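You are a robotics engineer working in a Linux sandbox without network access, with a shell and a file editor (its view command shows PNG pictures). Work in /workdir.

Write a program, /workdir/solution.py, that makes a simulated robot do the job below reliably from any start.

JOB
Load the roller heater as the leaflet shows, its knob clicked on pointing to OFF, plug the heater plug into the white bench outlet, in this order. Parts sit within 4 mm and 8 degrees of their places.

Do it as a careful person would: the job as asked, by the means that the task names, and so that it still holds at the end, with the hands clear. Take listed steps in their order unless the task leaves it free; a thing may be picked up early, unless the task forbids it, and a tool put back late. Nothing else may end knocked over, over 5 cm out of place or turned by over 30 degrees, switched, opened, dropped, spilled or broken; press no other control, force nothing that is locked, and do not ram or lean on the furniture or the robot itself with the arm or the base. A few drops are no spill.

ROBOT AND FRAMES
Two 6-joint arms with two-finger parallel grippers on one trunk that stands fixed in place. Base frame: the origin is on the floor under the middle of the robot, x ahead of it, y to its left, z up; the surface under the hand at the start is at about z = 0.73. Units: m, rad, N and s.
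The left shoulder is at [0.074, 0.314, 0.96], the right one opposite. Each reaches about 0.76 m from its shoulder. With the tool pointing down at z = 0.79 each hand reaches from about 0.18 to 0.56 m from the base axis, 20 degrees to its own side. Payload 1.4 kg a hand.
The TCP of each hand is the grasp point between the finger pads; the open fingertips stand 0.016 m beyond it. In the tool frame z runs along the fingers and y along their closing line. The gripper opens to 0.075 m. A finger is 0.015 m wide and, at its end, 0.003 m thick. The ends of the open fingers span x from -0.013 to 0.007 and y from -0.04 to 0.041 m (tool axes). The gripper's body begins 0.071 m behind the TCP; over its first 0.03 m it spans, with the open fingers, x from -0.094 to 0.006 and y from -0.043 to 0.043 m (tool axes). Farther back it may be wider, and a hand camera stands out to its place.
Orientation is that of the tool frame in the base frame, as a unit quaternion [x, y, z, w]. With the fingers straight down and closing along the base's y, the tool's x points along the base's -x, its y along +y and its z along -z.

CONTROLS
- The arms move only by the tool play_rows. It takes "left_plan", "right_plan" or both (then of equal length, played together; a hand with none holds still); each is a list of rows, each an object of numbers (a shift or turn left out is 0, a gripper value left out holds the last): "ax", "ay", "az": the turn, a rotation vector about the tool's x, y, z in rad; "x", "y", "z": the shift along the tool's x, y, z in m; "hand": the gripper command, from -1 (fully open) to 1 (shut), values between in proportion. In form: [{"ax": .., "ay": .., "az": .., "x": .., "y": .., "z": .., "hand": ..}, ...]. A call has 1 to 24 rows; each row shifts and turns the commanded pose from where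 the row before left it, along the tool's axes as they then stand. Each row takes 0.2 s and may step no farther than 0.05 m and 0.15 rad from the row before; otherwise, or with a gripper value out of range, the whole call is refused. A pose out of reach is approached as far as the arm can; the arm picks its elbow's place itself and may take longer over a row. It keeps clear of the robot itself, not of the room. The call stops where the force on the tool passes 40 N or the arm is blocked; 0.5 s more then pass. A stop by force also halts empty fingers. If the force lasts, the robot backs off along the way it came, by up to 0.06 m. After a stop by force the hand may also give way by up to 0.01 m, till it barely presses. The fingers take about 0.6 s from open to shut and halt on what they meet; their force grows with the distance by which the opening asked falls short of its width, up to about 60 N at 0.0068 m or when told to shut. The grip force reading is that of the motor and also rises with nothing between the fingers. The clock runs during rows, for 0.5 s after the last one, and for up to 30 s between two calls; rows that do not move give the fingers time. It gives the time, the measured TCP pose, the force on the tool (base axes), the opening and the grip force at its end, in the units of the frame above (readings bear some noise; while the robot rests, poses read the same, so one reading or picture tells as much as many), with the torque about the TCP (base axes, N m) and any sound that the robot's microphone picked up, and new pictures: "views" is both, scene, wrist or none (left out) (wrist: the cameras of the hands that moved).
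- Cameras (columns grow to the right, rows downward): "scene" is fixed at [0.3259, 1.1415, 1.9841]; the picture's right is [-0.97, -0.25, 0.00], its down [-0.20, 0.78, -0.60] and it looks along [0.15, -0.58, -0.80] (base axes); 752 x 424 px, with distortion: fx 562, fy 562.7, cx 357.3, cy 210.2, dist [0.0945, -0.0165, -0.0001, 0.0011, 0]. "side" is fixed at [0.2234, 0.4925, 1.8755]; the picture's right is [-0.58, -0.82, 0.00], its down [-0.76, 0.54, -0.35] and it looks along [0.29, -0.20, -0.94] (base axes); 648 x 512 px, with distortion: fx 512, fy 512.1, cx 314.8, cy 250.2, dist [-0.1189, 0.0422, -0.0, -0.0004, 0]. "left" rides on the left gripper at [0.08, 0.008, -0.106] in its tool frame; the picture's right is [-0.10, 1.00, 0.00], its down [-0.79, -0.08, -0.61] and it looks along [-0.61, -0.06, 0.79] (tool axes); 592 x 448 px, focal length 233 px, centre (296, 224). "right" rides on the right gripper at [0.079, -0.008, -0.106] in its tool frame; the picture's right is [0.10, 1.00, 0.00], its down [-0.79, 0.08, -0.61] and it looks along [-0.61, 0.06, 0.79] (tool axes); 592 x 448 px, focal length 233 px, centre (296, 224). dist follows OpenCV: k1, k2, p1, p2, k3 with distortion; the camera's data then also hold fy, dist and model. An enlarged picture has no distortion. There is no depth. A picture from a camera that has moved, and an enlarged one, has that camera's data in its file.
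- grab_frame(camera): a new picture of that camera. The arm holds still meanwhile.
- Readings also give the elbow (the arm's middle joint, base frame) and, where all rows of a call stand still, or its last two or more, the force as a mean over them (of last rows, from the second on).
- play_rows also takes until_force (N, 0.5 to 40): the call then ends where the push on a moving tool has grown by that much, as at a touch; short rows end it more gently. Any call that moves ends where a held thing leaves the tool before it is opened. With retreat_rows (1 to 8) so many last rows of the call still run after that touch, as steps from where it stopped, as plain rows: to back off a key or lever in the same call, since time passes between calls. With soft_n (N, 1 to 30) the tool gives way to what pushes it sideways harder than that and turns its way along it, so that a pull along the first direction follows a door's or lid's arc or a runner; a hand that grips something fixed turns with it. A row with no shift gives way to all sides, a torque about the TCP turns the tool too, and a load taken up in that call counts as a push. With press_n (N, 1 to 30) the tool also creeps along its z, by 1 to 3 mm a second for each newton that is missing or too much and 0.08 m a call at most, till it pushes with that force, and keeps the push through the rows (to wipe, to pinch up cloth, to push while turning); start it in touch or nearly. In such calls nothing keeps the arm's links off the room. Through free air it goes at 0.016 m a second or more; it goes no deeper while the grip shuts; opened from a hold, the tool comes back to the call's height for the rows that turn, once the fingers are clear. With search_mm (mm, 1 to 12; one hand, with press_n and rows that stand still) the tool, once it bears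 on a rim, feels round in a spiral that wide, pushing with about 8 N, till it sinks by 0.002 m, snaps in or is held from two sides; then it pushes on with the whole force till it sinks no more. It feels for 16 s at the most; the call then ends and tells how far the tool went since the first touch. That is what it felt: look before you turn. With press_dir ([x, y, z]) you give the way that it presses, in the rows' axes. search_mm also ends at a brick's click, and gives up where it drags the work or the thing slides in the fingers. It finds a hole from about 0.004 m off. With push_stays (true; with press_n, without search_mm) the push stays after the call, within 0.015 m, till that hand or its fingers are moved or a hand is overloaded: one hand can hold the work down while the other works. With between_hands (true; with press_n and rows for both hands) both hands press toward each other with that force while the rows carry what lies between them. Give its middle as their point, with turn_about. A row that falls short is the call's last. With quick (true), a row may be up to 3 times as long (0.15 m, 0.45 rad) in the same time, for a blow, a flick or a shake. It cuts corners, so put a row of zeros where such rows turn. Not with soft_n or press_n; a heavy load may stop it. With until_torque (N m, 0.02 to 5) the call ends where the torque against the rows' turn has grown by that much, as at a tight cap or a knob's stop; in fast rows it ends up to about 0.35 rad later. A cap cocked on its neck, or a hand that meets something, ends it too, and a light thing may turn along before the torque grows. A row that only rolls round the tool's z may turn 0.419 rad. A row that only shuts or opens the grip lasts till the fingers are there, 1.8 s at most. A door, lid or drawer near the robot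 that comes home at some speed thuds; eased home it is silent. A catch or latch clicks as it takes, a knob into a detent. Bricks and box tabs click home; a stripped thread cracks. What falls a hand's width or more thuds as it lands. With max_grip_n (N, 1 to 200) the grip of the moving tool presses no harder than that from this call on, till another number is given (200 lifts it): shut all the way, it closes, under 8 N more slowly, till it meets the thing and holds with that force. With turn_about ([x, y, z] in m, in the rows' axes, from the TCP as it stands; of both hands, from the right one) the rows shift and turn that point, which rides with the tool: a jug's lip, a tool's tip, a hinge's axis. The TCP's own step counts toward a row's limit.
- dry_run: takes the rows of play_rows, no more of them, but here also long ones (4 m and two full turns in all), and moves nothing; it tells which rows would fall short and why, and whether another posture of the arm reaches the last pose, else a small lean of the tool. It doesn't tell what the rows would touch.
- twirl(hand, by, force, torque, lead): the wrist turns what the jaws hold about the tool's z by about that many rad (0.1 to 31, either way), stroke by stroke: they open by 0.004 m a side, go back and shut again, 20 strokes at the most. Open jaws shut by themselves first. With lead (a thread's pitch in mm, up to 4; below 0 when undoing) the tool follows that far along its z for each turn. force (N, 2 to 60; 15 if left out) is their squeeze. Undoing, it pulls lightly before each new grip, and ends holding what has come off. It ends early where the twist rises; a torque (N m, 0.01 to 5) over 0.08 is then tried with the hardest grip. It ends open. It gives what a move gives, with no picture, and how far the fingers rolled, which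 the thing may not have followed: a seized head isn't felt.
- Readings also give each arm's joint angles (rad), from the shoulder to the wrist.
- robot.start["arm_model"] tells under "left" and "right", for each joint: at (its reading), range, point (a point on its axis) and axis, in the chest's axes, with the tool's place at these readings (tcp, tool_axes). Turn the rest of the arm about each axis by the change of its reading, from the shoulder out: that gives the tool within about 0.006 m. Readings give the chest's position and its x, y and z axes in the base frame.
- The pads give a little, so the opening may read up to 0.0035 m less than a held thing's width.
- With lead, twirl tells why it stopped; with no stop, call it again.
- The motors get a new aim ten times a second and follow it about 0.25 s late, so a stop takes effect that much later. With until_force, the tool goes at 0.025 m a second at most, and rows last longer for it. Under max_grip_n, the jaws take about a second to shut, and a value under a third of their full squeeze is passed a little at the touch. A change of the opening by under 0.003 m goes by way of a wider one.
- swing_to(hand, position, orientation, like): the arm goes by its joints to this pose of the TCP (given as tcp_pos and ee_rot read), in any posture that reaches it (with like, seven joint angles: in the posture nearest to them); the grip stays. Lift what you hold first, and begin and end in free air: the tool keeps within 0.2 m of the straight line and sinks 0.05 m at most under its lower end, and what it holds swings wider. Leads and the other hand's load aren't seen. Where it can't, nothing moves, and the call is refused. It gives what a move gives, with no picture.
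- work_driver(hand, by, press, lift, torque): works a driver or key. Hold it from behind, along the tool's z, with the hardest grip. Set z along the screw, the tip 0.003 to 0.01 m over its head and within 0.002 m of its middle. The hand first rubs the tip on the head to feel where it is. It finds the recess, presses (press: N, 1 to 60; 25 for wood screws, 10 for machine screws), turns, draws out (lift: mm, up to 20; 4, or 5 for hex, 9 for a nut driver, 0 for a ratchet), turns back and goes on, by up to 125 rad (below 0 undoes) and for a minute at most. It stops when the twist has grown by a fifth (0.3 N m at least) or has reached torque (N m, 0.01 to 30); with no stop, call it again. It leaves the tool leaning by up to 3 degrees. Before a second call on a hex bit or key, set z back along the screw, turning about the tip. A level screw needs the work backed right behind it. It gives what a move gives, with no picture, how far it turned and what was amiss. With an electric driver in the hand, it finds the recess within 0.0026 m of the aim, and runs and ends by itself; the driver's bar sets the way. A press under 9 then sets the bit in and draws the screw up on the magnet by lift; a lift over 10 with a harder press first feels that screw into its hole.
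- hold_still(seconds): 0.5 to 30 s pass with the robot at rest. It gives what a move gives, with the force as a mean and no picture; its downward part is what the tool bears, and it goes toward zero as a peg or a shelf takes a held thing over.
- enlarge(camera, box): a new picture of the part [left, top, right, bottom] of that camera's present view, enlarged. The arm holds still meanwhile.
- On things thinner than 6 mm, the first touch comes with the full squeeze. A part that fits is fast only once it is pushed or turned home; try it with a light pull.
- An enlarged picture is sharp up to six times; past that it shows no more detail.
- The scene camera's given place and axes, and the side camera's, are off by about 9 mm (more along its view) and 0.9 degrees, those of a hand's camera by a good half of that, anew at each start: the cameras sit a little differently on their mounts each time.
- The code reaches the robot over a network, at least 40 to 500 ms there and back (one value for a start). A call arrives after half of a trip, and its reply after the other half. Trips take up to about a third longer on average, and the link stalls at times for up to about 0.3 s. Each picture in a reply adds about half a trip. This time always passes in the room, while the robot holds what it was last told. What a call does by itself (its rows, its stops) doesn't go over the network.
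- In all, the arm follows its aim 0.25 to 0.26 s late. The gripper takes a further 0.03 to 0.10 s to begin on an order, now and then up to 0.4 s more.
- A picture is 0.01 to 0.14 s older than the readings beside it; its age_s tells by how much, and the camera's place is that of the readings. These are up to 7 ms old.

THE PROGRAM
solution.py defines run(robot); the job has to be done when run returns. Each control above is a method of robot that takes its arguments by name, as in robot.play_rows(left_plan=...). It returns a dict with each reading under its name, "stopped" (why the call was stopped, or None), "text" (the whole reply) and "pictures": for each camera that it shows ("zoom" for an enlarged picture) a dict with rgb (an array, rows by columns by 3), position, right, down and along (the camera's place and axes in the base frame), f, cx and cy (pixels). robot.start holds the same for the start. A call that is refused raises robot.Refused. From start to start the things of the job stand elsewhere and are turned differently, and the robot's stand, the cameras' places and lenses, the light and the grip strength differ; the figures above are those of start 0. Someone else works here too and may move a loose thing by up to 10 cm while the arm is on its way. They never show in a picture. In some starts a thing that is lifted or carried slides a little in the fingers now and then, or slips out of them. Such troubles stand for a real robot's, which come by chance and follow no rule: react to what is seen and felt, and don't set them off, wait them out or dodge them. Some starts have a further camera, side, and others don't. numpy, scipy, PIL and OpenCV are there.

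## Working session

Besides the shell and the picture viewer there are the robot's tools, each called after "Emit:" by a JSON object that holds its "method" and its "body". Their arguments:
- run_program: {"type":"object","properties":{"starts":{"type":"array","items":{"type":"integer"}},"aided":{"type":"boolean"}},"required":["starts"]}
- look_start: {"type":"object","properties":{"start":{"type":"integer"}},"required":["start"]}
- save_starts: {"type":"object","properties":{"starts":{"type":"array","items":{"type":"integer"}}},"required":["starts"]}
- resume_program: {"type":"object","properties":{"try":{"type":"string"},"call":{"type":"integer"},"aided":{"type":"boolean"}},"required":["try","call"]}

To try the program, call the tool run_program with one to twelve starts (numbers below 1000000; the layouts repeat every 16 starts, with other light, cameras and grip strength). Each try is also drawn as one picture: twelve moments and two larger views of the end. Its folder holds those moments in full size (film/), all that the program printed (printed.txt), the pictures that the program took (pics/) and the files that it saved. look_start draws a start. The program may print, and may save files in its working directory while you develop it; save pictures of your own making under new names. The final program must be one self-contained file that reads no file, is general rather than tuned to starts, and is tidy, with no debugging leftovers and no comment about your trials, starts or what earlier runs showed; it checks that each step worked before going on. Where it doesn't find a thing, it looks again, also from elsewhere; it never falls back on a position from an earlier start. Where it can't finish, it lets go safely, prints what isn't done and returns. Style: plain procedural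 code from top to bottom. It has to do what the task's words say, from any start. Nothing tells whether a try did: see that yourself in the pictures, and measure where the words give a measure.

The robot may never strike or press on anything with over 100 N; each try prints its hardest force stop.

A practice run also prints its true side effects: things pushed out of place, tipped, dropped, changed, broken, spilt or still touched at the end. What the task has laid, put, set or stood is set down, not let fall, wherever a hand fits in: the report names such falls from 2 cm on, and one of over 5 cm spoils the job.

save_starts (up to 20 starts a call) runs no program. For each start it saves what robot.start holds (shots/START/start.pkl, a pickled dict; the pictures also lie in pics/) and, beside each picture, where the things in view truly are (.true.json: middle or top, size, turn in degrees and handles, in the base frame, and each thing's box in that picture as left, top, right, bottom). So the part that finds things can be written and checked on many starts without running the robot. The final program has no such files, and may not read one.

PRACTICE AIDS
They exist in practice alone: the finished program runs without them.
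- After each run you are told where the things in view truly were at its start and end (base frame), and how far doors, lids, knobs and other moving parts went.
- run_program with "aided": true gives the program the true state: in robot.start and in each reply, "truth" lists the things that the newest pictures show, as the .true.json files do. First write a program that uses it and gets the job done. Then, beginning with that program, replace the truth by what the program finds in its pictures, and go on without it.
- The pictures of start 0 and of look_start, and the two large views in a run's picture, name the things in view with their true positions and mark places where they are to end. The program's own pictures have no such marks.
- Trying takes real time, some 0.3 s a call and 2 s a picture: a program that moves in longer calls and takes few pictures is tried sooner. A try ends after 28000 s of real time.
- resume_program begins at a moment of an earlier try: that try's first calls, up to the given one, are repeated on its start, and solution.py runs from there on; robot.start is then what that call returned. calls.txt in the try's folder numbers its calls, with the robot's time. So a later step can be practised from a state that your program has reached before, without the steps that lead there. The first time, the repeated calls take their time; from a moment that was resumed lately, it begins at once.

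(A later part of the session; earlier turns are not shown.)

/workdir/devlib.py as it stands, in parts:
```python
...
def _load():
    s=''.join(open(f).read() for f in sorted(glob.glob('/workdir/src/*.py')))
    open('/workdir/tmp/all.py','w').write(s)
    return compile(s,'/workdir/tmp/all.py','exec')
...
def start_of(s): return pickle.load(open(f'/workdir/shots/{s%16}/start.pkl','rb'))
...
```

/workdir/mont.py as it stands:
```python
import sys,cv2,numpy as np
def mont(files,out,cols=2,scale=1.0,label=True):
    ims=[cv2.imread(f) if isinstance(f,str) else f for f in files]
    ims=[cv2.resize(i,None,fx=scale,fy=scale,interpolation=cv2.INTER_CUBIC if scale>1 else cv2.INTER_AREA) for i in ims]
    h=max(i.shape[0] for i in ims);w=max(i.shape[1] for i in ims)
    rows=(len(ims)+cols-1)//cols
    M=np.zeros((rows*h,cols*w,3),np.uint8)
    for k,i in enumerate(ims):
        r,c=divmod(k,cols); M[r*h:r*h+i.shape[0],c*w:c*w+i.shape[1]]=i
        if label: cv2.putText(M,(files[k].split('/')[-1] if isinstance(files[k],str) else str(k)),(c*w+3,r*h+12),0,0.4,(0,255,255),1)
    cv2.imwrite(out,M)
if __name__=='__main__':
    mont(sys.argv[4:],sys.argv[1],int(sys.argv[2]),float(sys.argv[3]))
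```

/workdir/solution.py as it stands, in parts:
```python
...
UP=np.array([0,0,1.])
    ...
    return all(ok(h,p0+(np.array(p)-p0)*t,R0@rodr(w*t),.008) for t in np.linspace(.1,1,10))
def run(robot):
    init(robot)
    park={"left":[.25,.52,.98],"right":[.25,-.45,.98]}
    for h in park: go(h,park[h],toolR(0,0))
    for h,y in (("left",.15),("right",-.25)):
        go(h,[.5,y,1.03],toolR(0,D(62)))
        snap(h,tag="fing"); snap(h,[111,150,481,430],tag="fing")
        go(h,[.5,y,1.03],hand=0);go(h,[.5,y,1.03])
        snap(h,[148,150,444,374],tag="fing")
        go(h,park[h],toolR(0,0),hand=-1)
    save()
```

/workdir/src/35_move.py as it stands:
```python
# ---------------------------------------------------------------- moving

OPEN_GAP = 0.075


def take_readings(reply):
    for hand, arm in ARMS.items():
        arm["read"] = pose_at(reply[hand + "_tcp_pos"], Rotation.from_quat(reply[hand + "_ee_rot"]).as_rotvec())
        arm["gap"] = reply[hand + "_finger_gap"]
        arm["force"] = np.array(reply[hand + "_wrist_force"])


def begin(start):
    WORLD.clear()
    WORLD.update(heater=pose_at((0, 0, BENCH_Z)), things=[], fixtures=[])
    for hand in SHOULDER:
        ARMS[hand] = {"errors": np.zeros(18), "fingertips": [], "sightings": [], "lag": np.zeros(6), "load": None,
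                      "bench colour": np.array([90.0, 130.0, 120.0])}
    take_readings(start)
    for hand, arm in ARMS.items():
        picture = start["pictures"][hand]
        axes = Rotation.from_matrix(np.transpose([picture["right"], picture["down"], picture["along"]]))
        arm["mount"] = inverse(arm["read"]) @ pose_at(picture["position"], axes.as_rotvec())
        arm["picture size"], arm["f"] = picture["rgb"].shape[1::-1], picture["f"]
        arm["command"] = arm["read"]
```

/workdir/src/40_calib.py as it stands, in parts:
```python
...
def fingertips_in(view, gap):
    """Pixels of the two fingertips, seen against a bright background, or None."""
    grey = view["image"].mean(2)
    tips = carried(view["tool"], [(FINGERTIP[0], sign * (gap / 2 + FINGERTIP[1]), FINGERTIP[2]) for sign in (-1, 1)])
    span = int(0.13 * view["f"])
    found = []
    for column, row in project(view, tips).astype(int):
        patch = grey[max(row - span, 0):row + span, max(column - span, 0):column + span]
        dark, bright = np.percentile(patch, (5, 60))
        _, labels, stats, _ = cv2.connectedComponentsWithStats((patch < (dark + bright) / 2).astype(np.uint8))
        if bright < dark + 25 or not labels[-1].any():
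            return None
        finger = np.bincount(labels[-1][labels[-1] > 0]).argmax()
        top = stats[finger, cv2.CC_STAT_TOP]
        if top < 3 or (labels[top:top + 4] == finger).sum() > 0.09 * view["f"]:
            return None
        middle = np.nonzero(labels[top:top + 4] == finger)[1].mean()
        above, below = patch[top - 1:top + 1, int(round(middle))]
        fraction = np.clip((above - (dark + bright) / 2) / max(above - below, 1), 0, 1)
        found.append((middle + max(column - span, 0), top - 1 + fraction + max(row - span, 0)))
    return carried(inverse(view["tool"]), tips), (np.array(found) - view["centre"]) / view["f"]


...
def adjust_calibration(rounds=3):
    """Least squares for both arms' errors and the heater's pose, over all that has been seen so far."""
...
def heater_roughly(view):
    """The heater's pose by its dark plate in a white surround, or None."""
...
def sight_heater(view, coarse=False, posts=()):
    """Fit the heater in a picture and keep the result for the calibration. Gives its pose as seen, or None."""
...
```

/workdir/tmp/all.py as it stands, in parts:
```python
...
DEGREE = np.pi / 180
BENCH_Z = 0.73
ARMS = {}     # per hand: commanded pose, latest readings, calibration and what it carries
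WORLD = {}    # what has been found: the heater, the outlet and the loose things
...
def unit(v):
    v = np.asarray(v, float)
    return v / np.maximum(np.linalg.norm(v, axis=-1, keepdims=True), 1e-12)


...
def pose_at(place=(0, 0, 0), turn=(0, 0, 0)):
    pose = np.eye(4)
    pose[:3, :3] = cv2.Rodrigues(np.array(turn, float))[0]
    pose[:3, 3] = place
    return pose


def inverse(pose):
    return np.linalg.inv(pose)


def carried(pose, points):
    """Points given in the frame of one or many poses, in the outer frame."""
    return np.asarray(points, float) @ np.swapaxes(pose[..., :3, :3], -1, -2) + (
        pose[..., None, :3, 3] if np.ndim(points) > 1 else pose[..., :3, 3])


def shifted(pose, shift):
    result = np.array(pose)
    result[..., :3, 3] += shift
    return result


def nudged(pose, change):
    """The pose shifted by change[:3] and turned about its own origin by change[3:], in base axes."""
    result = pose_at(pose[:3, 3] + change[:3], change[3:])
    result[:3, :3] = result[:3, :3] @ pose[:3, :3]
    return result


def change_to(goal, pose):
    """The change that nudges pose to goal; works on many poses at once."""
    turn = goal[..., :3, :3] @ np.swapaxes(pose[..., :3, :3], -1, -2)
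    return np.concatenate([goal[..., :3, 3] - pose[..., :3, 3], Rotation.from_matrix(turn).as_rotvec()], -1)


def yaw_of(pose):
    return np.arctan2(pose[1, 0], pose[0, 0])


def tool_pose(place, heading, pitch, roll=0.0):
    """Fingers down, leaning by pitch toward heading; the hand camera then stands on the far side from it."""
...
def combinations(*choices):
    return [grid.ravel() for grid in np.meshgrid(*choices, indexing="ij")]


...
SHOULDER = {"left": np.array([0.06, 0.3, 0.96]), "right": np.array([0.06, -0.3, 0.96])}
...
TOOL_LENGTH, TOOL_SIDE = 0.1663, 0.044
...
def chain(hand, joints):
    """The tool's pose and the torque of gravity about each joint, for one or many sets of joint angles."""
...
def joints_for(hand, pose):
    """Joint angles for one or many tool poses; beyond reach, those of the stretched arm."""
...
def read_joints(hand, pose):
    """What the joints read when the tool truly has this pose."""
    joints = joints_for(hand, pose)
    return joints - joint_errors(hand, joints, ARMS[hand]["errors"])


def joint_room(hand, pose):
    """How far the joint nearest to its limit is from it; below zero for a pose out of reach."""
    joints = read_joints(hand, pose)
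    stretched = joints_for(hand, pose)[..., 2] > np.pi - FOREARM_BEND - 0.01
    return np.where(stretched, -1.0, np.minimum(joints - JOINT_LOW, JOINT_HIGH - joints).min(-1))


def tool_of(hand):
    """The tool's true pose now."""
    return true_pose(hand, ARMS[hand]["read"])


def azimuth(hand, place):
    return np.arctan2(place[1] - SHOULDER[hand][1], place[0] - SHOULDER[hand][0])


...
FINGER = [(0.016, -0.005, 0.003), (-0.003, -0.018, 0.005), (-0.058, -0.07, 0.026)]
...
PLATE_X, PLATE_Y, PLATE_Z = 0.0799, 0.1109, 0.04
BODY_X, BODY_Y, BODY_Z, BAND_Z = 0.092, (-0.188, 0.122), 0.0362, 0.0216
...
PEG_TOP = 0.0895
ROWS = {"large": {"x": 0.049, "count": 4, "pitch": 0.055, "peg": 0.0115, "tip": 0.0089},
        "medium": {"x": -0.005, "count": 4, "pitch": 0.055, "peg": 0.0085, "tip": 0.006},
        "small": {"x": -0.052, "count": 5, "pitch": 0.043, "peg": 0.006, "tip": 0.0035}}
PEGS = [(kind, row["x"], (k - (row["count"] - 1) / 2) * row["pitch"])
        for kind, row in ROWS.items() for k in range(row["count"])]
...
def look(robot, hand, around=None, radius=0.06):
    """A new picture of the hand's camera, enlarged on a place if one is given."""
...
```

View /workdir/tmp/a.png

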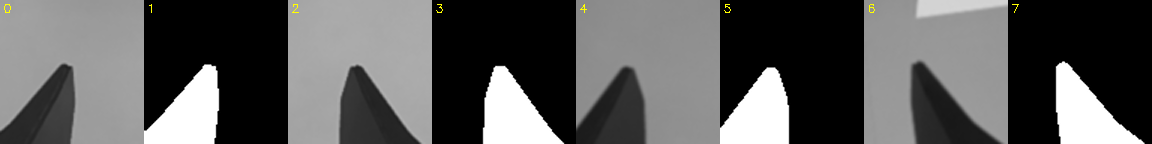

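```bash
cd /workdir; sed -i 's/.sum() > 0.09 \* view\["f"\]/.sum() > 0.16 * view["f"]/' src/40_calib.py
cat >> src/35_move.py <<'E'
def play(robot, hand, commands, gap=None, **options):
    """Take the commanded pose through these poses, one a row. Gives the last reply."""
    arm = ARMS[hand]
    rows = []
    for command in commands:
        step = inverse(arm["command"]) @ command
        values = np.r_[step[:3, 3], Rotation.from_matrix(step[:3, :3]).as_rotvec()]
        rows.append(dict(zip(("x", "y", "z", "ax", "ay", "az"), values.tolist())))
        arm["command"] = command
    if gap is not None:
        rows[0]["hand"] = float(np.clip(1 - 2 * gap / OPEN_GAP, -1, 1))
    for first in range(0, len(rows), 24):
        reply = robot.play_rows(**{hand + "_plan": rows[first:first + 24]}, **options)
        take_readings(reply)
        astray = np.linalg.norm(arm["read"][:3, 3] - commands[min(first + 24, len(rows)) - 1][:3, 3]) > 0.025
        if reply["stopped"] or astray or {"press_n", "soft_n"} & set(options):
            arm["command"], arm["lag"] = arm["read"], np.zeros(6)
            note("resync", hand, reply["stopped"], astray, arm["force"])  #DBG
            break
    return reply


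def follow(robot, hand, stretches, speed=0.2, gap=None, **options):
    """Follow stretches of true tool poses, easing into and out of each. Gives the last reply."""
    arm = ARMS[hand]
    commands = [arm["command"]]
    for stretch in stretches:
        poses = [commands[-1]] + [nudged(pose, arm["lag"]) for pose in chain(hand, read_joints(hand, stretch))[0]]
        changes = change_to(np.array(poses[1:]), np.array(poses[:-1]))
        lengths = np.maximum(np.linalg.norm(changes[:, :3], axis=1), np.linalg.norm(changes[:, 3:], axis=1) / 3.2)
        marks = np.r_[0, np.cumsum(lengths + 1e-9)]
        count = int(np.ceil(1.3 * marks[-1] / (0.2 * speed)))
        time = np.arange(1, count + 1) / count
        for mark in marks[-1] * (0.5 * time + 0.5 * np.sin(time * np.pi / 2) ** 2):
            k = min(np.searchsorted(marks, mark), len(changes)) - 1
            commands.append(nudged(poses[k], changes[k] * (mark - marks[k]) / (marks[k + 1] - marks[k])))
    return play(robot, hand, commands[1:], gap, **options)


def move(robot, hand, goal, speed=0.12, gap=None, **options):
    """Go straight to a true pose. Tells whether nothing stopped the move."""
    return not follow(robot, hand, [goal[None]], speed, gap, **options)["stopped"]


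def settle(robot, hand, goal, tolerance=0.0008, back=0.008 * UP, tries=3):
    """Come to rest at a pose in spite of the joints' friction, by coming in anew with a corrected aim."""
    if not move(robot, hand, goal, 0.08):
        return False
    for attempt in range(tries + 1):
        miss = change_to(goal, tool_of(hand))
        along = miss[:3] @ unit(back)
        ARMS[hand]["lag"] = ARMS[hand]["lag"] + miss
        note("settle", hand, attempt, miss * 1e3)  #DBG
        if attempt == tries or (np.linalg.norm(miss[:3] - along * unit(back)) < tolerance and abs(along) < 0.004):
            break
        if follow(robot, hand, [shifted(goal, back)[None], goal[None]], 0.05)["stopped"]:
            return False
    return True


def set_gap(robot, hand, gap):
    play(robot, hand, [ARMS[hand]["command"]], gap)


def grip(robot, hand, force):
    """Shut the fingers and give the width that they hold."""
    play(robot, hand, [ARMS[hand]["command"]] * 2, 0.0, max_grip_n=force)
    return ARMS[hand]["gap"]


# ---------------------------------------------------------------- keeping clear of things
# An obstacle is an upright block with round corners: x, y, yaw, half length, half width, corner radius, top.

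def hand_points(hand, gap):
    """Points on the surface of the hand and its camera, in the tool's frame."""
    heights, backs, thicknesses = np.array(FINGER[::-1]).T
    points = []
    for z in (0.016, 0.009, 0.001, -0.009, -0.02, -0.032, -0.045, -0.058):
        back, thick = np.interp(z, heights, backs), np.interp(z, heights, thicknesses)
        points += [(x, sign * (gap / 2 + y), z) for x in np.linspace(back, 0.006, 2 + int((0.006 - back) / 0.014))
                   for y in (0, thick) for sign in (-1, 1)]
    for z, wide in ((-0.068, max(gap / 2 + 0.028, 0.044)), (-0.09, 0.044)):
        points += [(x, y, z) for x in (-0.094, 0.007) for y in np.linspace(-wide, wide, 9)]
        points += [(x, y, z) for x in np.linspace(-0.08, -0.008, 5) for y in (-wide, wide)]
    points += [(0.03 * np.cos(a) - TOOL_SIDE, 0.03 * np.sin(a), z) for a in np.arange(8) * np.pi / 4
               for z in (-0.12, -0.16, -0.2)]
    mount = ARMS[hand]["mount"]
    camera = carried(mount, np.transpose(combinations((-0.011, 0, 0.011), (-0.011, 0.011), (-0.022, 0))))
    rod = np.linspace((-0.01, 0, -0.125), camera.mean(0), 9)
    return np.vstack([points, camera, rod + (0, 0, 0.005)])


def distances(points, obstacles):
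    """For each point, how far it is from the nearest obstacle or the bench; below zero inside one."""
    points = np.asarray(points, np.float32)
    result = points[..., 2] - BENCH_Z
    low, high = points.reshape(-1, 3).min(0), points.reshape(-1, 3).max(0)
    for x, y, yaw, length, width, radius, top in np.asarray(obstacles).tolist():
        size = length + width + radius + 0.03
        if top < low[2] - 0.03 or not (low[0] - size < x < high[0] + size and low[1] - size < y < high[1] + size):
            continue
        near = points[..., 2] < top + 0.03
        dx, dy, dz = (points[near] - np.float32([x, y, top])).T
        a = np.abs(dx * np.cos(yaw) + dy * np.sin(yaw)) - length
        b = np.abs(dy * np.cos(yaw) - dx * np.sin(yaw)) - width
        side = np.hypot(np.maximum(a, 0), np.maximum(b, 0)) + np.minimum(np.maximum(a, b), 0) - radius
        away = np.hypot(np.maximum(side, 0), np.maximum(dz, 0)) + np.minimum(np.maximum(side, dz), 0)
        result[near] = np.minimum(result[near], away)
    return np.minimum(result, 0.03)


def clearance(poses, points, obstacles):
    return distances(carried(poses, points), obstacles).min(-1)


def block(pose, length, width, radius, top, centre=(0, 0)):
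    return (*carried(pose, (*centre, 0))[:2], yaw_of(pose), length, width, radius, top)


def obstacles(but=()):
    """The fixtures, and all loose things but these."""
    heater = WORLD["heater"]
    found = [block(heater, BODY_X - 0.015, (BODY_Y[1] - BODY_Y[0]) / 2 - 0.015, 0.015, BENCH_Z + BODY_Z,
                   (0, sum(BODY_Y) / 2)),
             block(heater, PLATE_X, PLATE_Y, 0, BENCH_Z + PLATE_Z)] + WORLD["fixtures"]
    found += [block(heater, 0, 0, ROWS[kind]["peg"], BENCH_Z + PEG_TOP, (x, y)) for kind, x, y in PEGS]
    for thing in WORLD["things"]:
        if not any(thing is other for other in but):
            found += blocks_of(thing)
    return found


def raised(hand, pose, level):
    """The pose lifted to a level, and drawn in toward the shoulder as far as that takes."""
    inward = unit((SHOULDER[hand] - pose[:3, 3]) * [1, 1, 0])
    if level <= pose[2, 3]:
        return pose
    trials = np.array([shifted(pose, (level - pose[2, 3]) * UP + draw * inward) for draw in np.arange(0, 0.1, 0.004)])
    return trials[(joint_room(hand, trials) > min(joint_room(hand, pose), 0) - 1e-6).argmax()]


def way_between(hand, start, goal, gap, margin=0.02):
    """Stretches up, over and down that keep the hand and its load clear of everything, or None."""
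    load = ARMS[hand]["load"]
    points = np.vstack([hand_points(hand, gap)] + ([] if load is None else [load["points"]]))
    blocks = obstacles(but=[] if load is None else [load["thing"]])
    for needed in (margin, margin / 2):
        for level in np.arange(min(start[2, 3], goal[2, 3]), max(start[2, 3], goal[2, 3]) + 0.2, 0.015):
            top, over = raised(hand, start, level), raised(hand, goal, level)
            ends = joints_for(hand, np.array([top, over]))
            count = 3 + int(np.abs(ends[1] - ends[0]).max() / 0.04)
            arc = chain(hand, np.linspace(*ends, count))[0]
            if joint_room(hand, arc).min() > -0.06 and clearance(arc, points, blocks).min() >= needed:
                return [top[None]] * (top is not start) + [arc[1:]] + [goal[None]] * (over is not goal)
    return None


def travel(robot, hand, goal, gap=None, speed=0.2):
    """Go to a true pose by a clear way. Tells whether the tool got there."""
    way = way_between(hand, tool_of(hand), goal, max(ARMS[hand]["gap"], gap or 0))
    if way is None:
        note("no way", hand, goal[:3, 3])  #DBG
        return False
    ARMS[hand]["lag"] = np.zeros(6)
    return not follow(robot, hand, way, speed, gap)["stopped"]


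def park(robot, hand):
    side = 1 if hand == "left" else -1
    return travel(robot, hand, tool_pose((0.25, 0.52 * side, 0.98), 0.5 * side, 0.0))


E
cat > src/45_survey.py <<'E'
def viewpoint(hand, target, swing, slant, distance, roll=0.0):
    """A tool pose in reach whose camera sees the target above the fingers, by slant off straight down.

    Swing turns the line of sight away from the one that leads out from the shoulder.
    """
    heading = azimuth(hand, target) + swing
    for more in np.arange(0, 50, 4) * DEGREE:
        sight = tool_pose((0, 0, 0), heading, slant + more)[:3, 2]
        pose = tool_pose((0, 0, 0), heading, slant + more - 18 * DEGREE, roll)
        for extra in (0, 0.03, 0.06):
            trial = shifted(pose, target - (distance + extra) * sight - carried(pose, ARMS[hand]["mount"][:3, 3]))
            if joint_room(hand, trial) > 0.04 and carried(trial, hand_points(hand, OPEN_GAP))[:, 2].min() > 0.86:
                return trial
    return None


def look_from(robot, hand, target, swing, slant, distance, roll=0.0, radius=None):
    """Take the hand to a viewpoint and give its picture, or None."""
    pose = viewpoint(hand, np.asarray(target, float), swing * DEGREE, slant * DEGREE, distance, roll * DEGREE)
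    if pose is None or not travel(robot, hand, pose):
        return None
    return look(robot, hand, target if radius else None, radius)


def calibrate_fingers(robot, hand):
    """Find the fingertips against the wall, which tells how the camera sits on its mount."""
    side = 1 if hand == "left" else -1
    for heading, pitch in ((-15, 70), (0, 62), (-35, 75), (25, 66), (0, 85)):
        goal = tool_pose((0.48, 0.2 * side, 1.05), heading * side * DEGREE, pitch * DEGREE)
        if travel(robot, hand, goal, OPEN_GAP):
            tips = fingertips_in(look(robot, hand, tool_of(hand)[:3, 3], 0.06), ARMS[hand]["gap"])
            if tips is not None:
                ARMS[hand]["fingertips"].append(tips)
                adjust_calibration(2)
                return True
    return False


def find_heater(robot):
    """Look over the bench with the left hand till the heater is found."""
    for x, y, slant in ((0.55, 0.3, 30), (0.55, 0.1, 35), (0.55, 0.5, 35), (0.65, 0.3, 45), (0.4, 0.3, 20)):
        view = look_from(robot, "left", (x, y, BENCH_Z), 0, slant, 0.38)
        rough = None if view is None else heater_roughly(view)
        if rough is not None:
            WORLD["heater"] = rough
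            if sight_heater(view, coarse=True) is not None:
                adjust_calibration()
                return True
    return False


def calibrate_arm(robot, hand, looks):
    """Look at the heater from several sides and solve for the arm's errors. Gives the pictures."""
    views = []
    for swing, slant, distance, roll in looks:
        middle = carried(WORLD["heater"], (0, -0.03, PLATE_Z))
        view = look_from(robot, hand, middle, swing, slant, distance, roll, 0.14 if hand == "right" else None)
        if view is None:
            continue
        views.append(view)
        if len(ARMS[hand]["sightings"]) < 3 or sight_heater(view) is None:
            sight_heater(view, coarse=True)
        adjust_calibration(2)
    return views


LEFT_LOOKS = [(25, 30, 0.3, 0), (50, 35, 0.26, -10), (20, 55, 0.24, 25), (0, 25, 0.22, 0), (-20, 55, 0.24, -25),
              (-50, 35, 0.26, 10), (-20, 35, 0.42, -20), (0, 65, 0.3, 0)]
RIGHT_LOOKS = [(0, 45, 0.42, 0), (25, 50, 0.36, 10), (0, 62, 0.32, 30), (-25, 55, 0.36, -15), (0, 55, 0.55, -25),
               (10, 70, 0.42, 0)]


E
cat > src/50_things.py <<'E'
def blocks_of(thing):
    return []


E
cat > harness.py <<'E'
# ---- development harness
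import pickle as _pk, time as _time
np.set_printoptions(precision=2, suppress=True, linewidth=200)
_LOG = {"t": 0.0, "n": 0, "truth": None}
def note(*a):
    with open("log.txt", "a") as f:
        print("%6.1f #%d c%.0f" % (_LOG["t"], _LOG["n"], _time.process_time()), *[round(float(x), 4) if isinstance(x, (float, np.floating)) else x for x in a], file=f)
def _light(x):
    if isinstance(x, dict): return {k: (np.round(v).astype(np.uint8) if k == "image" else _light(v)) for k, v in x.items()}
    if isinstance(x, list): return [_light(v) for v in x]
    return x
def dump(tag, **data):
    data = _light(data); data.update(ARMS=ARMS, WORLD=WORLD, truth=_LOG["truth"], n=_LOG["n"])
    _pk.dump(data, open("d%04d_%s.pkl" % (_LOG["n"], tag), "wb"))
class _Spy:
    def __init__(self, robot): self._r = robot; self.start = robot.start; self.Refused = robot.Refused
    def __getattr__(self, name):
        f = getattr(self._r, name)
        def call(**k):
            r = f(**k); _LOG["n"] += 1; _LOG["t"] = r.get("time_s", _LOG["t"]); _LOG["truth"] = r.get("truth", _LOG["truth"]); _LOG["reply"] = r
            extra = [l for l in r["text"].split("\n") if not l.startswith(("left_", "right_", "time_s", "chest", "left joints", "right joints")) and l.strip()]
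            if name not in ("grab_frame", "enlarge") and extra: note("  text:", " | ".join(extra)[:330])
            return r
        return call
E
cat > build.py <<'E'
"""build.py EXPERIMENT.py [STATE.pkl]  -> solution.py for practice;  build.py final -> the clean program"""
import sys,glob,re,pickle,base64,zlib
src=''.join(open(f).read() for f in sorted(glob.glob('/workdir/src/*.py')))
if sys.argv[1]=='final':
    out=''.join(l for l in src.splitlines(True) if '#DBG' not in l).rstrip()+'\n'
else:
    out=src.replace('def run(robot):','def run_job(robot):')+open('/workdir/harness.py').read()
    if len(sys.argv)>2:
        d=pickle.load(open(sys.argv[2],'rb'));d={k:d[k] for k in('ARMS','WORLD','n')}
        out+='import base64,zlib\n_S=_pk.loads(zlib.decompress(base64.b64decode(%r)))\n'%base64.b64encode(zlib.compress(pickle.dumps(d)))
        out+='def restore():\n    ARMS.update(_S["ARMS"]);WORLD.update(_S["WORLD"]);_LOG["n"]=_S["n"]\n'
    out+=open(sys.argv[1]).read()+'''
def run(robot):
    import traceback
    try: experiment(_Spy(robot))
    except Exception: note(traceback.format_exc()); print(traceback.format_exc()[-600:])
    note("end")
'''
compile(out,'solution.py','exec');open('/workdir/solution.py','w').write(out)
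E
cat > t1.py <<'E'
exec(open('devlib.py').read())
begin(start_of(0))
for hp in ((.595,.389),(.56,.353),(.595,.248)):
    WORLD['heater']=pose_at((*hp,.73),(0,0,-.18));m=carried(WORLD["heater"], (0, -0.03, PLATE_Z))
    for h,L in (('left',LEFT_LOOKS),('right',RIGHT_LOOKS)):
        for sw,sl,d,r in L:
            p=viewpoint(h,m,sw*DEGREE,sl*DEGREE,d,r*DEGREE)
            print(h,sw,sl,None if p is None else (p[:3,3],joints_for(h,p)))
t=time.time();w=way_between('left',ARMS['left']['read'],tool_pose((.48,.2,1.05),-.26,1.2),.075);print(time.time()-t,[x.shape for x in w],len(hand_points('left',.05)))
E
python3 t1.py
```

```text
left 25 30 (array([0.541, 0.32 , 0.939]), array([ 0.037,  0.815,  2.312,  1.252,  0.135, -0.494]))
left 50 35 (array([0.562, 0.328, 0.905]), array([ 0.053,  0.912,  2.356,  1.263,  0.237, -1.085]))
left 20 55 (array([0.494, 0.265, 0.899]), array([-0.211,  0.37 ,  1.35 ,  0.447,  0.384, -0.13 ]))
left 0 25 (array([0.559, 0.347, 0.898]), array([ 0.094,  0.922,  2.342,  1.158,  0.005, -0.017]))
left -20 55 (array([0.502, 0.407, 0.886]), array([ 0.356,  0.436,  1.388,  0.393, -0.343,  0.058]))
left -50 35 (array([0.542, 0.374, 0.905]), array([ 0.154,  0.81 ,  2.169,  1.174, -0.234,  1.068]))
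left -20 35 (array([0.445, 0.414, 1.026]), array([ 0.348,  0.409,  1.996,  1.278, -0.199,  0.205]))
left 0 65 (array([0.451, 0.335, 0.883]), array([ 0.082,  0.076,  0.799, -0.097,  0.022, -0.02 ]))
right 0 45 (array([0.412, 0.151, 0.999]), array([ 0.909,  0.828,  2.461,  0.952, -0.01 ,  0.012]))
right 25 50 (array([0.54 , 0.131, 0.901]), array([ 0.617,  1.199,  2.668,  0.7  ,  0.542, -0.315]))
right 0 62 (array([0.485, 0.176, 0.923]), array([0.794, 1.057, 2.516, 0.694, 0.07 , 0.451]))
right -25 55 (array([0.338, 0.267, 0.903]), array([ 1.249,  1.103,  2.482,  0.628, -0.604,  0.285]))
right 0 55 (array([0.35 , 0.127, 1.042]), array([ 1.026,  0.587,  2.234,  1.006, -0.079, -0.331]))
right 10 70 (array([0.457, 0.134, 0.911]), array([ 0.779,  0.687,  1.741,  0.167,  0.227, -0.181]))
left 25 30 (array([0.515, 0.292, 0.943]), array([-0.008,  0.742,  2.204,  1.277,  0.098, -0.483]))
left 50 35 (array([0.525, 0.293, 0.905]), array([-0.017,  0.699,  1.982,  1.103,  0.238, -1.09 ]))
left 20 55 (array([0.453, 0.236, 0.899]), array([-0.309,  0.246,  1.186,  0.419,  0.401, -0.161]))
left 0 25 (array([0.532, 0.314, 0.9  ]), array([ 0.029,  0.847,  2.217,  1.177,  0.004, -0.018]))
left -20 55 (array([0.47 , 0.377, 0.886]), array([ 0.317,  0.31 ,  1.21 ,  0.35 , -0.356,  0.08 ]))
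left -50 35 (array([0.508, 0.341, 0.905]), array([ 0.093,  0.626,  1.858,  1.048, -0.235,  1.071]))
left -20 35 (array([0.431, 0.382, 1.036]), array([ 0.263,  0.39 ,  2.021,  1.378, -0.157,  0.196]))
left 0 65 (array([0.415, 0.308, 0.883]), array([ 0.014, -0.067,  0.656, -0.098,  0.025, -0.023]))
right 0 45 (array([0.404, 0.146, 1.   ]), array([ 0.915,  0.925,  2.676,  1.14 , -0.009,  0.013]))
right 25 50 (array([0.505, 0.089, 0.946]), array([ 0.614,  0.977,  2.501,  0.897,  0.477, -0.391]))
right 0 62 (array([0.484, 0.18 , 0.895]), array([0.8  , 1.064, 2.419, 0.589, 0.069, 0.452]))
right -25 55 (array([0.322, 0.239, 0.939]), array([ 1.234,  1.074,  2.647,  0.951, -0.515,  0.339]))
right 0 55 (array([0.317, 0.089, 1.042]), array([ 1.049,  0.345,  1.875,  0.89 , -0.089, -0.317]))
right 10 70 (array([0.423, 0.097, 0.911]), array([ 0.772,  0.504,  1.444,  0.055,  0.237, -0.19 ]))
left 25 30 (array([0.533, 0.193, 0.939]), array([-0.227,  0.835,  2.347,  1.268,  0.135, -0.494]))
left 50 35 (array([0.555, 0.195, 0.905]), array([-0.212,  0.934,  2.396,  1.281,  0.237, -1.085]))
left 20 55 (array([0.473, 0.153, 0.899]), array([-0.473,  0.379,  1.364,  0.45 ,  0.383, -0.127]))
left 0 25 (array([0.557, 0.215, 0.898]), array([-0.17 ,  0.944,  2.381,  1.176,  0.005, -0.017]))
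left -20 55 (array([0.517, 0.288, 0.886]), array([ 0.09 ,  0.446,  1.402,  0.397, -0.342,  0.056]))
left -50 35 (array([0.547, 0.245, 0.905]), array([-0.111,  0.827,  2.198,  1.187, -0.234,  1.067]))
left -20 35 (array([0.464, 0.309, 1.026]), array([ 0.082,  0.422,  2.015,  1.283, -0.199,  0.203]))
left 0 65 (array([0.45 , 0.231, 0.883]), array([-0.182,  0.086,  0.811, -0.096,  0.021, -0.02 ]))
right 0 45 (array([0.43 , 0.073, 1.015]), array([ 0.791,  0.78 ,  2.503,  1.182, -0.008,  0.014]))
right 25 50 (array([0.534, 0.052, 0.931]), array([ 0.552,  1.032,  2.571,  0.954,  0.405, -0.361]))
right 0 62 (array([0.501, 0.085, 0.895]), array([0.664, 0.765, 1.87 , 0.34 , 0.077, 0.444]))
right -25 55 (array([0.384, 0.176, 0.94 ]), array([ 1.078,  0.951,  2.45 ,  0.928, -0.458,  0.341]))
right 0 55 (array([0.324, 0.016, 1.042]), array([ 0.947,  0.125,  1.602,  0.838, -0.103, -0.298]))
right 10 70 (array([0.431, 0.01 , 0.911]), array([ 0.628,  0.317,  1.172, -0.027,  0.251, -0.202]))
0.0063266754150390625 [(37, 4, 4)] 237
```

```bash
cd /workdir; mkdir -p ex; cat > ex/e1.py <<'E'
def experiment(robot):
    begin(robot.start)
    WORLD["fixtures"] = [(0.6, 0.3, 0, 0.5, 0.9, 0, 0.835)]
    park(robot, "right"); park(robot, "left")
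    views = []
    note("fingers", calibrate_fingers(robot, "right"))
    park(robot, "right")
    note("fingers", calibrate_fingers(robot, "left"))
    note("heater", find_heater(robot), WORLD["heater"][:3, 3])
    views += calibrate_arm(robot, "left", LEFT_LOOKS)
    for t, sw, sl, d in (((.42,.05,.75),0,15,.33), ((.42,.33,.75),0,10,.33), ((.48,.6,.75),0,20,.33), ((.62,.65,.78),0,40,.33), ((.72,.25,.75),0,45,.33)):
        views.append(look_from(robot, "left", t, sw, sl, d))
    park(robot, "left")
    views += calibrate_arm(robot, "right", RIGHT_LOOKS)
    for t, sw, sl, d in (((.65,-.05,.75),0,40,.33), ((.42,-.15,.75),0,12,.33)):
        views.append(look_from(robot, "right", t, sw, sl, d))
    park(robot, "right")
    note(WORLD["heater"][:3, 3] * 1e3, yaw_of(WORLD["heater"]) / DEGREE)
    for h in ARMS: note(h, ARMS[h]["errors"] * 1e3)
    dump("survey", views=views)
E
python3 build.py ex/e1.py
```

```text
(no output)
```

Emit:
{"method": "run_program", "body": {"starts": [100,101,102,104,106,110,111,113]}}

```text
start 100: the program ran to its end; ended at 104 s after 46 calls; force stops 0; side effects: none; picture: runs/008_start100/film.png
truly, at the start (base frame, m): large heated roller middle [0.375, 0.026, 0.761], turned -83.0 degrees; large heated roller middle [0.445, -0.233, 0.761], turned -51.0 degrees; large heated roller middle [0.312, -0.118, 0.761], turned -77.0 degrees; large heated roller middle [0.462, -0.085, 0.761], turned 112.0 degrees; medium heated roller middle [0.437, 0.097, 0.761], turned 95.0 degrees; medium heated roller middle [0.513, 0.07, 0.761], turned -110.0 degrees; medium heated roller middle [0.764, 0.182, 0.761], turned 42.0 degrees; medium heated roller middle [0.455, 0.228, 0.761], turned 167.0 degrees; small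 heated roller middle [0.444, 0.339, 0.761], turned -112.0 degrees; small heated roller middle [0.367, 0.136, 0.761], turned -93.0 degrees; small heated roller middle [0.496, -0.033, 0.761], turned 26.0 degrees; small heated roller middle [0.61, -0.225, 0.761], turned 69.0 degrees; small heated roller middle [0.485, -0.173, 0.761], turned 76.0 degrees; roller pin pot middle [0.455, 0.437, 0.752], turned -82.0 degrees; clear roller cover middle [0.647, 0.623, 0.779], turned -100.0 degrees; heat knob middle [0.434, 0.583, 0.739], turned 161.0 degrees
truly, at the end (base frame, m): large heated roller middle [0.375, 0.026, 0.761], turned -83.0 degrees; large heated roller middle [0.445, -0.233, 0.761], turned -51.0 degrees; large heated roller middle [0.312, -0.118, 0.761], turned -77.0 degrees; large heated roller middle [0.462, -0.085, 0.761], turned 112.0 degrees; medium heated roller middle [0.437, 0.097, 0.761], turned 95.0 degrees; medium heated roller middle [0.513, 0.07, 0.761], turned -110.0 degrees; medium heated roller middle [0.764, 0.182, 0.761], turned 42.0 degrees; medium heated roller middle [0.455, 0.228, 0.761], turned 167.0 degrees; small heated roller middle [0.444, 0.339, 0.761], turned -112.0 degrees; small heated roller middle [0.367, 0.136, 0.761], turned -93.0 degrees; small heated roller middle [0.496, -0.033, 0.761], turned 26.0 degrees; small heated roller middle [0.61, -0.225, 0.761], turned 69.0 degrees; small heated roller middle [0.485, -0.173, 0.761], turned 76.0 degrees; roller pin pot middle [0.455, 0.437, 0.752], turned -82.0 degrees; clear roller cover middle [0.647, 0.623, 0.779], turned -100.0 degrees; heat knob middle [0.434, 0.583, 0.739], turned 161.0 degrees

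start 101: the program ran to its end; ended at 88 s after 47 calls; force stops 0; side effects: none; picture: runs/008_start101/film.png
truly, at the start (base frame, m): large heated roller middle [0.381, 0.25, 0.761], turned -34.0 degrees; large heated roller middle [0.412, -0.173, 0.761], turned -62.0 degrees; large heated roller middle [0.719, 0.15, 0.761], turned -103.0 degrees; large heated roller middle [0.362, -0.049, 0.761], turned -24.0 degrees; medium heated roller middle [0.494, 0.031, 0.761], turned -172.0 degrees; medium heated roller middle [0.44, 0.309, 0.761], turned -7.0 degrees; medium heated roller middle [0.289, 0.129, 0.761], turned -162.0 degrees; medium heated roller middle [0.4, 0.028, 0.761], turned -22.0 degrees; small heated roller middle [0.394, 0.352, 0.761], turned 170.0 degrees; small heated roller middle [0.47, -0.259, 0.761], turned 161.0 degrees; small heated roller middle [0.357, 0.19, 0.761], turned 43.0 degrees; small heated roller middle [0.321, -0.172, 0.761], turned -38.0 degrees; small heated roller middle [0.564, -0.257, 0.761], turned -40.0 degrees; roller pin pot middle [0.498, 0.527, 0.752], turned 145.0 degrees; clear roller cover middle [0.607, 0.651, 0.779], turned 132.0 degrees; heat knob middle [0.454, 0.449, 0.739], turned -20.0 degrees
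truly, at the end (base frame, m): large heated roller middle [0.381, 0.25, 0.761], turned -34.0 degrees; large heated roller middle [0.412, -0.173, 0.761], turned -62.0 degrees; large heated roller middle [0.719, 0.15, 0.761], turned -103.0 degrees; large heated roller middle [0.362, -0.049, 0.761], turned -24.0 degrees; medium heated roller middle [0.494, 0.031, 0.761], turned -172.0 degrees; medium heated roller middle [0.44, 0.309, 0.761], turned -7.0 degrees; medium heated roller middle [0.289, 0.129, 0.761], turned -162.0 degrees; medium heated roller middle [0.4, 0.028, 0.761], turned -22.0 degrees; small heated roller middle [0.394, 0.352, 0.761], turned 170.0 degrees; small heated roller middle [0.47, -0.259, 0.761], turned 161.0 degrees; small heated roller middle [0.357, 0.19, 0.761], turned 43.0 degrees; small heated roller middle [0.321, -0.172, 0.761], turned -38.0 degrees; small heated roller middle [0.564, -0.257, 0.761], turned -40.0 degrees; roller pin pot middle [0.498, 0.527, 0.752], turned 145.0 degrees; clear roller cover middle [0.607, 0.651, 0.779], turned 132.0 degrees; heat knob middle [0.454, 0.449, 0.739], turned -20.0 degrees

start 102: the program ran to its end; ended at 60 s after 32 calls; force stops 0; side effects: none; picture: runs/008_start102/film.png
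truly, at the start (base frame, m): large heated roller middle [0.401, -0.078, 0.761], turned -87.0 degrees; large heated roller middle [0.379, -0.211, 0.761], turned -6.0 degrees; large heated roller middle [0.436, 0.313, 0.761], turned 99.0 degrees; large heated roller middle [0.427, -0.288, 0.761], turned -38.0 degrees; medium heated roller middle [0.522, -0.032, 0.761], turned -27.0 degrees; medium heated roller middle [0.396, 0.187, 0.761], turned 124.0 degrees; medium heated roller middle [0.46, -0.137, 0.761], turned 66.0 degrees; medium heated roller middle [0.322, -0.138, 0.761], turned -36.0 degrees; small heated roller middle [0.523, -0.114, 0.761], turned -20.0 degrees; small heated roller middle [0.695, 0.02, 0.761], turned -124.0 degrees; small heated roller middle [0.484, -0.208, 0.761], turned 125.0 degrees; small heated roller middle [0.445, 0.039, 0.761], turned -169.0 degrees; small heated roller middle [0.573, -0.285, 0.761], turned 35.0 degrees; roller pin pot middle [0.512, 0.431, 0.752], turned 147.0 degrees; clear roller cover middle [0.646, 0.557, 0.779], turned -98.0 degrees; heat knob middle [0.461, 0.384, 0.739], turned -126.0 degrees
truly, at the end (base frame, m): large heated roller middle [0.401, -0.078, 0.761], turned -87.0 degrees; large heated roller middle [0.379, -0.211, 0.761], turned -6.0 degrees; large heated roller middle [0.436, 0.313, 0.761], turned 99.0 degrees; large heated roller middle [0.427, -0.288, 0.761], turned -38.0 degrees; medium heated roller middle [0.522, -0.032, 0.761], turned -27.0 degrees; medium heated roller middle [0.396, 0.187, 0.761], turned 124.0 degrees; medium heated roller middle [0.46, -0.137, 0.761], turned 66.0 degrees; medium heated roller middle [0.322, -0.138, 0.761], turned -36.0 degrees; small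 heated roller middle [0.523, -0.114, 0.761], turned -20.0 degrees; small heated roller middle [0.695, 0.02, 0.761], turned -124.0 degrees; small heated roller middle [0.484, -0.208, 0.761], turned 125.0 degrees; small heated roller middle [0.445, 0.039, 0.761], turned -169.0 degrees; small heated roller middle [0.573, -0.285, 0.761], turned 35.0 degrees; roller pin pot middle [0.512, 0.431, 0.752], turned 147.0 degrees; clear roller cover middle [0.646, 0.557, 0.779], turned -98.0 degrees; heat knob middle [0.461, 0.384, 0.739], turned -126.0 degrees

start 104: the program ran to its end; ended at 90 s after 45 calls; force stops 0; side effects: none; picture: runs/008_start104/film.png
truly, at the start (base frame, m): large heated roller middle [0.459, 0.346, 0.761], turned 177.0 degrees; large heated roller middle [0.402, 0.06, 0.761], turned 6.0 degrees; large heated roller middle [0.687, 0.092, 0.761], turned 43.0 degrees; large heated roller middle [0.511, 0.048, 0.761], turned -140.0 degrees; medium heated roller middle [0.685, -0.169, 0.761], turned 67.0 degrees; medium heated roller middle [0.39, -0.086, 0.761], turned 54.0 degrees; medium heated roller middle [0.361, -0.156, 0.761], turned -59.0 degrees; medium heated roller middle [0.505, 0.417, 0.761], turned -25.0 degrees; small heated roller middle [0.481, -0.036, 0.761], turned -66.0 degrees; small heated roller middle [0.423, 0.127, 0.761], turned -8.0 degrees; small heated roller middle [0.389, 0.258, 0.761], turned 16.0 degrees; small heated roller middle [0.44, -0.198, 0.761], turned -159.0 degrees; small heated roller middle [0.436, 0.229, 0.761], turned -37.0 degrees; roller pin pot middle [0.457, 0.454, 0.752], turned 116.0 degrees; clear roller cover middle [0.568, 0.66, 0.779], turned -92.0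 degrees; heat knob middle [0.385, 0.362, 0.739], turned 123.0 degrees
truly, at the end (base frame, m): large heated roller middle [0.459, 0.346, 0.761], turned 177.0 degrees; large heated roller middle [0.402, 0.06, 0.761], turned 6.0 degrees; large heated roller middle [0.687, 0.092, 0.761], turned 43.0 degrees; large heated roller middle [0.511, 0.048, 0.761], turned -140.0 degrees; medium heated roller middle [0.685, -0.169, 0.761], turned 67.0 degrees; medium heated roller middle [0.39, -0.086, 0.761], turned 54.0 degrees; medium heated roller middle [0.361, -0.156, 0.761], turned -59.0 degrees; medium heated roller middle [0.505, 0.417, 0.761], turned -25.0 degrees; small heated roller middle [0.481, -0.036, 0.761], turned -66.0 degrees; small heated roller middle [0.423, 0.127, 0.761], turned -8.0 degrees; small heated roller middle [0.389, 0.258, 0.761], turned 16.0 degrees; small heated roller middle [0.44, -0.198, 0.761], turned -159.0 degrees; small heated roller middle [0.436, 0.229, 0.761], turned -37.0 degrees; roller pin pot middle [0.457, 0.454, 0.752], turned 116.0 degrees; clear roller cover middle [0.568, 0.66, 0.779], turned -92.0 degrees; heat knob middle [0.385, 0.362, 0.739], turned 123.0 degrees

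start 106: the program ran to its end; ended at 91 s after 44 calls; force stops 0; side effects: none; picture: runs/008_start106/film.png
truly, at the start (base frame, m): large heated roller middle [0.361, -0.018, 0.761], turned -80.0 degrees; large heated roller middle [0.679, -0.143, 0.761], turned -29.0 degrees; large heated roller middle [0.513, 0.138, 0.761], turned -86.0 degrees; large heated roller middle [0.29, -0.078, 0.761], turned 144.0 degrees; medium heated roller middle [0.365, -0.157, 0.761], turned 72.0 degrees; medium heated roller middle [0.739, 0.278, 0.761], turned 134.0 degrees; medium heated roller middle [0.404, 0.309, 0.761], turned 17.0 degrees; medium heated roller middle [0.413, 0.233, 0.761], turned -7.0 degrees; small heated roller middle [0.461, 0.075, 0.761], turned 6.0 degrees; small heated roller middle [0.292, 0.066, 0.761], turned -112.0 degrees; small heated roller middle [0.488, -0.088, 0.761], turned -100.0 degrees; small heated roller middle [0.456, -0.017, 0.761], turned -102.0 degrees; small heated roller middle [0.466, 0.172, 0.761], turned -158.0 degrees; roller pin pot middle [0.391, 0.478, 0.752], turned -118.0 degrees; clear roller cover middle [0.585, 0.77, 0.779], turned -98.0 degrees; heat knob middle [0.416, 0.409, 0.739], turned -53.0 degrees
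truly, at the end (base frame, m): large heated roller middle [0.361, -0.018, 0.761], turned -80.0 degrees; large heated roller middle [0.679, -0.143, 0.761], turned -29.0 degrees; large heated roller middle [0.513, 0.138, 0.761], turned -86.0 degrees; large heated roller middle [0.29, -0.078, 0.761], turned 144.0 degrees; medium heated roller middle [0.365, -0.157, 0.761], turned 72.0 degrees; medium heated roller middle [0.739, 0.278, 0.761], turned 134.0 degrees; medium heated roller middle [0.404, 0.309, 0.761], turned 17.0 degrees; medium heated roller middle [0.413, 0.233, 0.761], turned -7.0 degrees; small heated roller middle [0.461, 0.075, 0.761], turned 6.0 degrees; small heated roller middle [0.292, 0.066, 0.761], turned -112.0 degrees; small heated roller middle [0.488, -0.088, 0.761], turned -100.0 degrees; small heated roller middle [0.456, -0.017, 0.761], turned -102.0 degrees; small heated roller middle [0.466, 0.172, 0.761], turned -158.0 degrees; roller pin pot middle [0.391, 0.478, 0.752], turned -118.0 degrees; clear roller cover middle [0.585, 0.77, 0.779], turned -98.0 degrees; heat knob middle [0.416, 0.409, 0.739], turned -53.0 degrees

start 110: the program ran to its end; ended at 113 s after 54 calls; force stops 0; side effects: none; picture: runs/008_start110/film.png
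truly, at the start (base frame, m): large heated roller middle [0.449, -0.087, 0.761], turned -82.0 degrees; large heated roller middle [0.399, 0.068, 0.761], turned -102.0 degrees; large heated roller middle [0.441, 0.253, 0.761], turned -166.0 degrees; large heated roller middle [0.481, -0.173, 0.761], turned -21.0 degrees; medium heated roller middle [0.388, -0.284, 0.761], turned 45.0 degrees; medium heated roller middle [0.363, -0.062, 0.761], turned 136.0 degrees; medium heated roller middle [0.32, -0.17, 0.761], turned -4.0 degrees; medium heated roller middle [0.781, 0.141, 0.761], turned 104.0 degrees; small heated roller middle [0.395, -0.209, 0.761], turned 153.0 degrees; small heated roller middle [0.495, 0.062, 0.761], turned -77.0 degrees; small heated roller middle [0.598, -0.291, 0.761], turned 57.0 degrees; small heated roller middle [0.388, -0.113, 0.761], turned -109.0 degrees; small heated roller middle [0.402, 0.164, 0.761], turned -126.0 degrees; roller pin pot middle [0.457, 0.365, 0.752], turned 82.0 degrees; clear roller cover middle [0.605, 0.566, 0.779], turned -127.0 degrees; heat knob middle [0.44, 0.474, 0.739], turned 53.0 degrees
truly, at the end (base frame, m): large heated roller middle [0.449, -0.087, 0.761], turned -82.0 degrees; large heated roller middle [0.399, 0.068, 0.761], turned -102.0 degrees; large heated roller middle [0.441, 0.253, 0.761], turned -166.0 degrees; large heated roller middle [0.481, -0.173, 0.761], turned -21.0 degrees; medium heated roller middle [0.388, -0.284, 0.761], turned 45.0 degrees; medium heated roller middle [0.363, -0.062, 0.761], turned 136.0 degrees; medium heated roller middle [0.32, -0.17, 0.761], turned -4.0 degrees; medium heated roller middle [0.781, 0.141, 0.761], turned 104.0 degrees; small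 heated roller middle [0.395, -0.209, 0.761], turned 153.0 degrees; small heated roller middle [0.495, 0.062, 0.761], turned -77.0 degrees; small heated roller middle [0.598, -0.291, 0.761], turned 57.0 degrees; small heated roller middle [0.388, -0.113, 0.761], turned -109.0 degrees; small heated roller middle [0.402, 0.164, 0.761], turned -126.0 degrees; roller pin pot middle [0.457, 0.365, 0.752], turned 82.0 degrees; clear roller cover middle [0.605, 0.566, 0.779], turned -127.0 degrees; heat knob middle [0.44, 0.474, 0.739], turned 53.0 degrees

start 111: the program ran to its end; ended at 100 s after 46 calls; force stops 0; side effects: none; picture: runs/008_start111/film.png
truly, at the start (base frame, m): large heated roller middle [0.292, -0.116, 0.761], turned -91.0 degrees; large heated roller middle [0.405, -0.213, 0.761], turned -60.0 degrees; large heated roller middle [0.391, 0.259, 0.761], turned -162.0 degrees; large heated roller middle [0.424, -0.13, 0.761], turned 109.0 degrees; medium heated roller middle [0.383, 0.128, 0.761], turned -61.0 degrees; medium heated roller middle [0.412, 0.03, 0.761], turned -136.0 degrees; medium heated roller middle [0.441, 0.222, 0.761], turned 77.0 degrees; medium heated roller middle [0.721, 0.242, 0.761], turned -9.0 degrees; small heated roller middle [0.4, 0.375, 0.761], turned -162.0 degrees; small heated roller middle [0.481, -0.019, 0.761], turned -141.0 degrees; small heated roller middle [0.492, -0.092, 0.761], turned 174.0 degrees; small heated roller middle [0.431, 0.158, 0.761], turned 139.0 degrees; small heated roller middle [0.361, -0.037, 0.761], turned -169.0 degrees; roller pin pot middle [0.499, 0.601, 0.752], turned 141.0 degrees; clear roller cover middle [0.684, 0.702, 0.779], turned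 -138.0 degrees; heat knob middle [0.464, 0.325, 0.739], turned -133.0 degrees
truly, at the end (base frame, m): large heated roller middle [0.292, -0.116, 0.761], turned -91.0 degrees; large heated roller middle [0.405, -0.213, 0.761], turned -60.0 degrees; large heated roller middle [0.391, 0.259, 0.761], turned -162.0 degrees; large heated roller middle [0.424, -0.13, 0.761], turned 109.0 degrees; medium heated roller middle [0.383, 0.128, 0.761], turned -61.0 degrees; medium heated roller middle [0.412, 0.03, 0.761], turned -136.0 degrees; medium heated roller middle [0.441, 0.222, 0.761], turned 77.0 degrees; medium heated roller middle [0.721, 0.242, 0.761], turned -9.0 degrees; small heated roller middle [0.4, 0.375, 0.761], turned -162.0 degrees; small heated roller middle [0.481, -0.019, 0.761], turned -141.0 degrees; small heated roller middle [0.492, -0.092, 0.761], turned 174.0 degrees; small heated roller middle [0.431, 0.158, 0.761], turned 139.0 degrees; small heated roller middle [0.361, -0.037, 0.761], turned -169.0 degrees; roller pin pot middle [0.499, 0.601, 0.752], turned 141.0 degrees; clear roller cover middle [0.684, 0.702, 0.779], turned -138.0 degrees; heat knob middle [0.464, 0.325, 0.739], turned -133.0 degrees

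start 113: the program ran to its end; ended at 94 s after 46 calls; force stops 0; side effects: none; picture: runs/008_start113/film.png
truly, at the start (base frame, m): large heated roller middle [0.33, 0.051, 0.761], turned 64.0 degrees; large heated roller middle [0.377, -0.134, 0.761], turned 84.0 degrees; large heated roller middle [0.713, 0.347, 0.761], turned -117.0 degrees; large heated roller middle [0.297, -0.083, 0.761], turned -55.0 degrees; medium heated roller middle [0.513, -0.08, 0.761], turned -48.0 degrees; medium heated roller middle [0.737, 0.131, 0.761], turned 143.0 degrees; medium heated roller middle [0.447, 0.154, 0.761], turned -94.0 degrees; medium heated roller middle [0.389, 0.265, 0.761], turned -14.0 degrees; small heated roller middle [0.367, 0.118, 0.761], turned 38.0 degrees; small heated roller middle [0.517, 0.13, 0.761], turned 170.0 degrees; small heated roller middle [0.441, 0.387, 0.761], turned 1.0 degrees; small heated roller middle [0.494, 0.025, 0.761], turned -97.0 degrees; small heated roller middle [0.356, 0.313, 0.761], turned 96.0 degrees; roller pin pot middle [0.408, 0.491, 0.752], turned -127.0 degrees; clear roller cover middle [0.621, 0.697, 0.779], turned -93.0 degrees; heat knob middle [0.457, 0.444, 0.739], turned 51.0 degrees
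truly, at the end (base frame, m): large heated roller middle [0.33, 0.051, 0.761], turned 64.0 degrees; large heated roller middle [0.377, -0.134, 0.761], turned 84.0 degrees; large heated roller middle [0.713, 0.347, 0.761], turned -117.0 degrees; large heated roller middle [0.297, -0.083, 0.761], turned -55.0 degrees; medium heated roller middle [0.513, -0.08, 0.761], turned -48.0 degrees; medium heated roller middle [0.737, 0.131, 0.761], turned 143.0 degrees; medium heated roller middle [0.447, 0.154, 0.761], turned -94.0 degrees; medium heated roller middle [0.389, 0.265, 0.761], turned -14.0 degrees; small heated roller middle [0.367, 0.118, 0.761], turned 38.0 degrees; small heated roller middle [0.517, 0.13, 0.761], turned 170.0 degrees; small heated roller middle [0.441, 0.387, 0.761], turned 1.0 degrees; small heated roller middle [0.494, 0.025, 0.761], turned -97.0 degrees; small heated roller middle [0.356, 0.313, 0.761], turned 96.0 degrees; roller pin pot middle [0.408, 0.491, 0.752], turned -127.0 degrees; clear roller cover middle [0.621, 0.697, 0.779], turned -93.0 degrees; heat knob middle [0.457, 0.444, 0.739], turned 51.0 degrees
```

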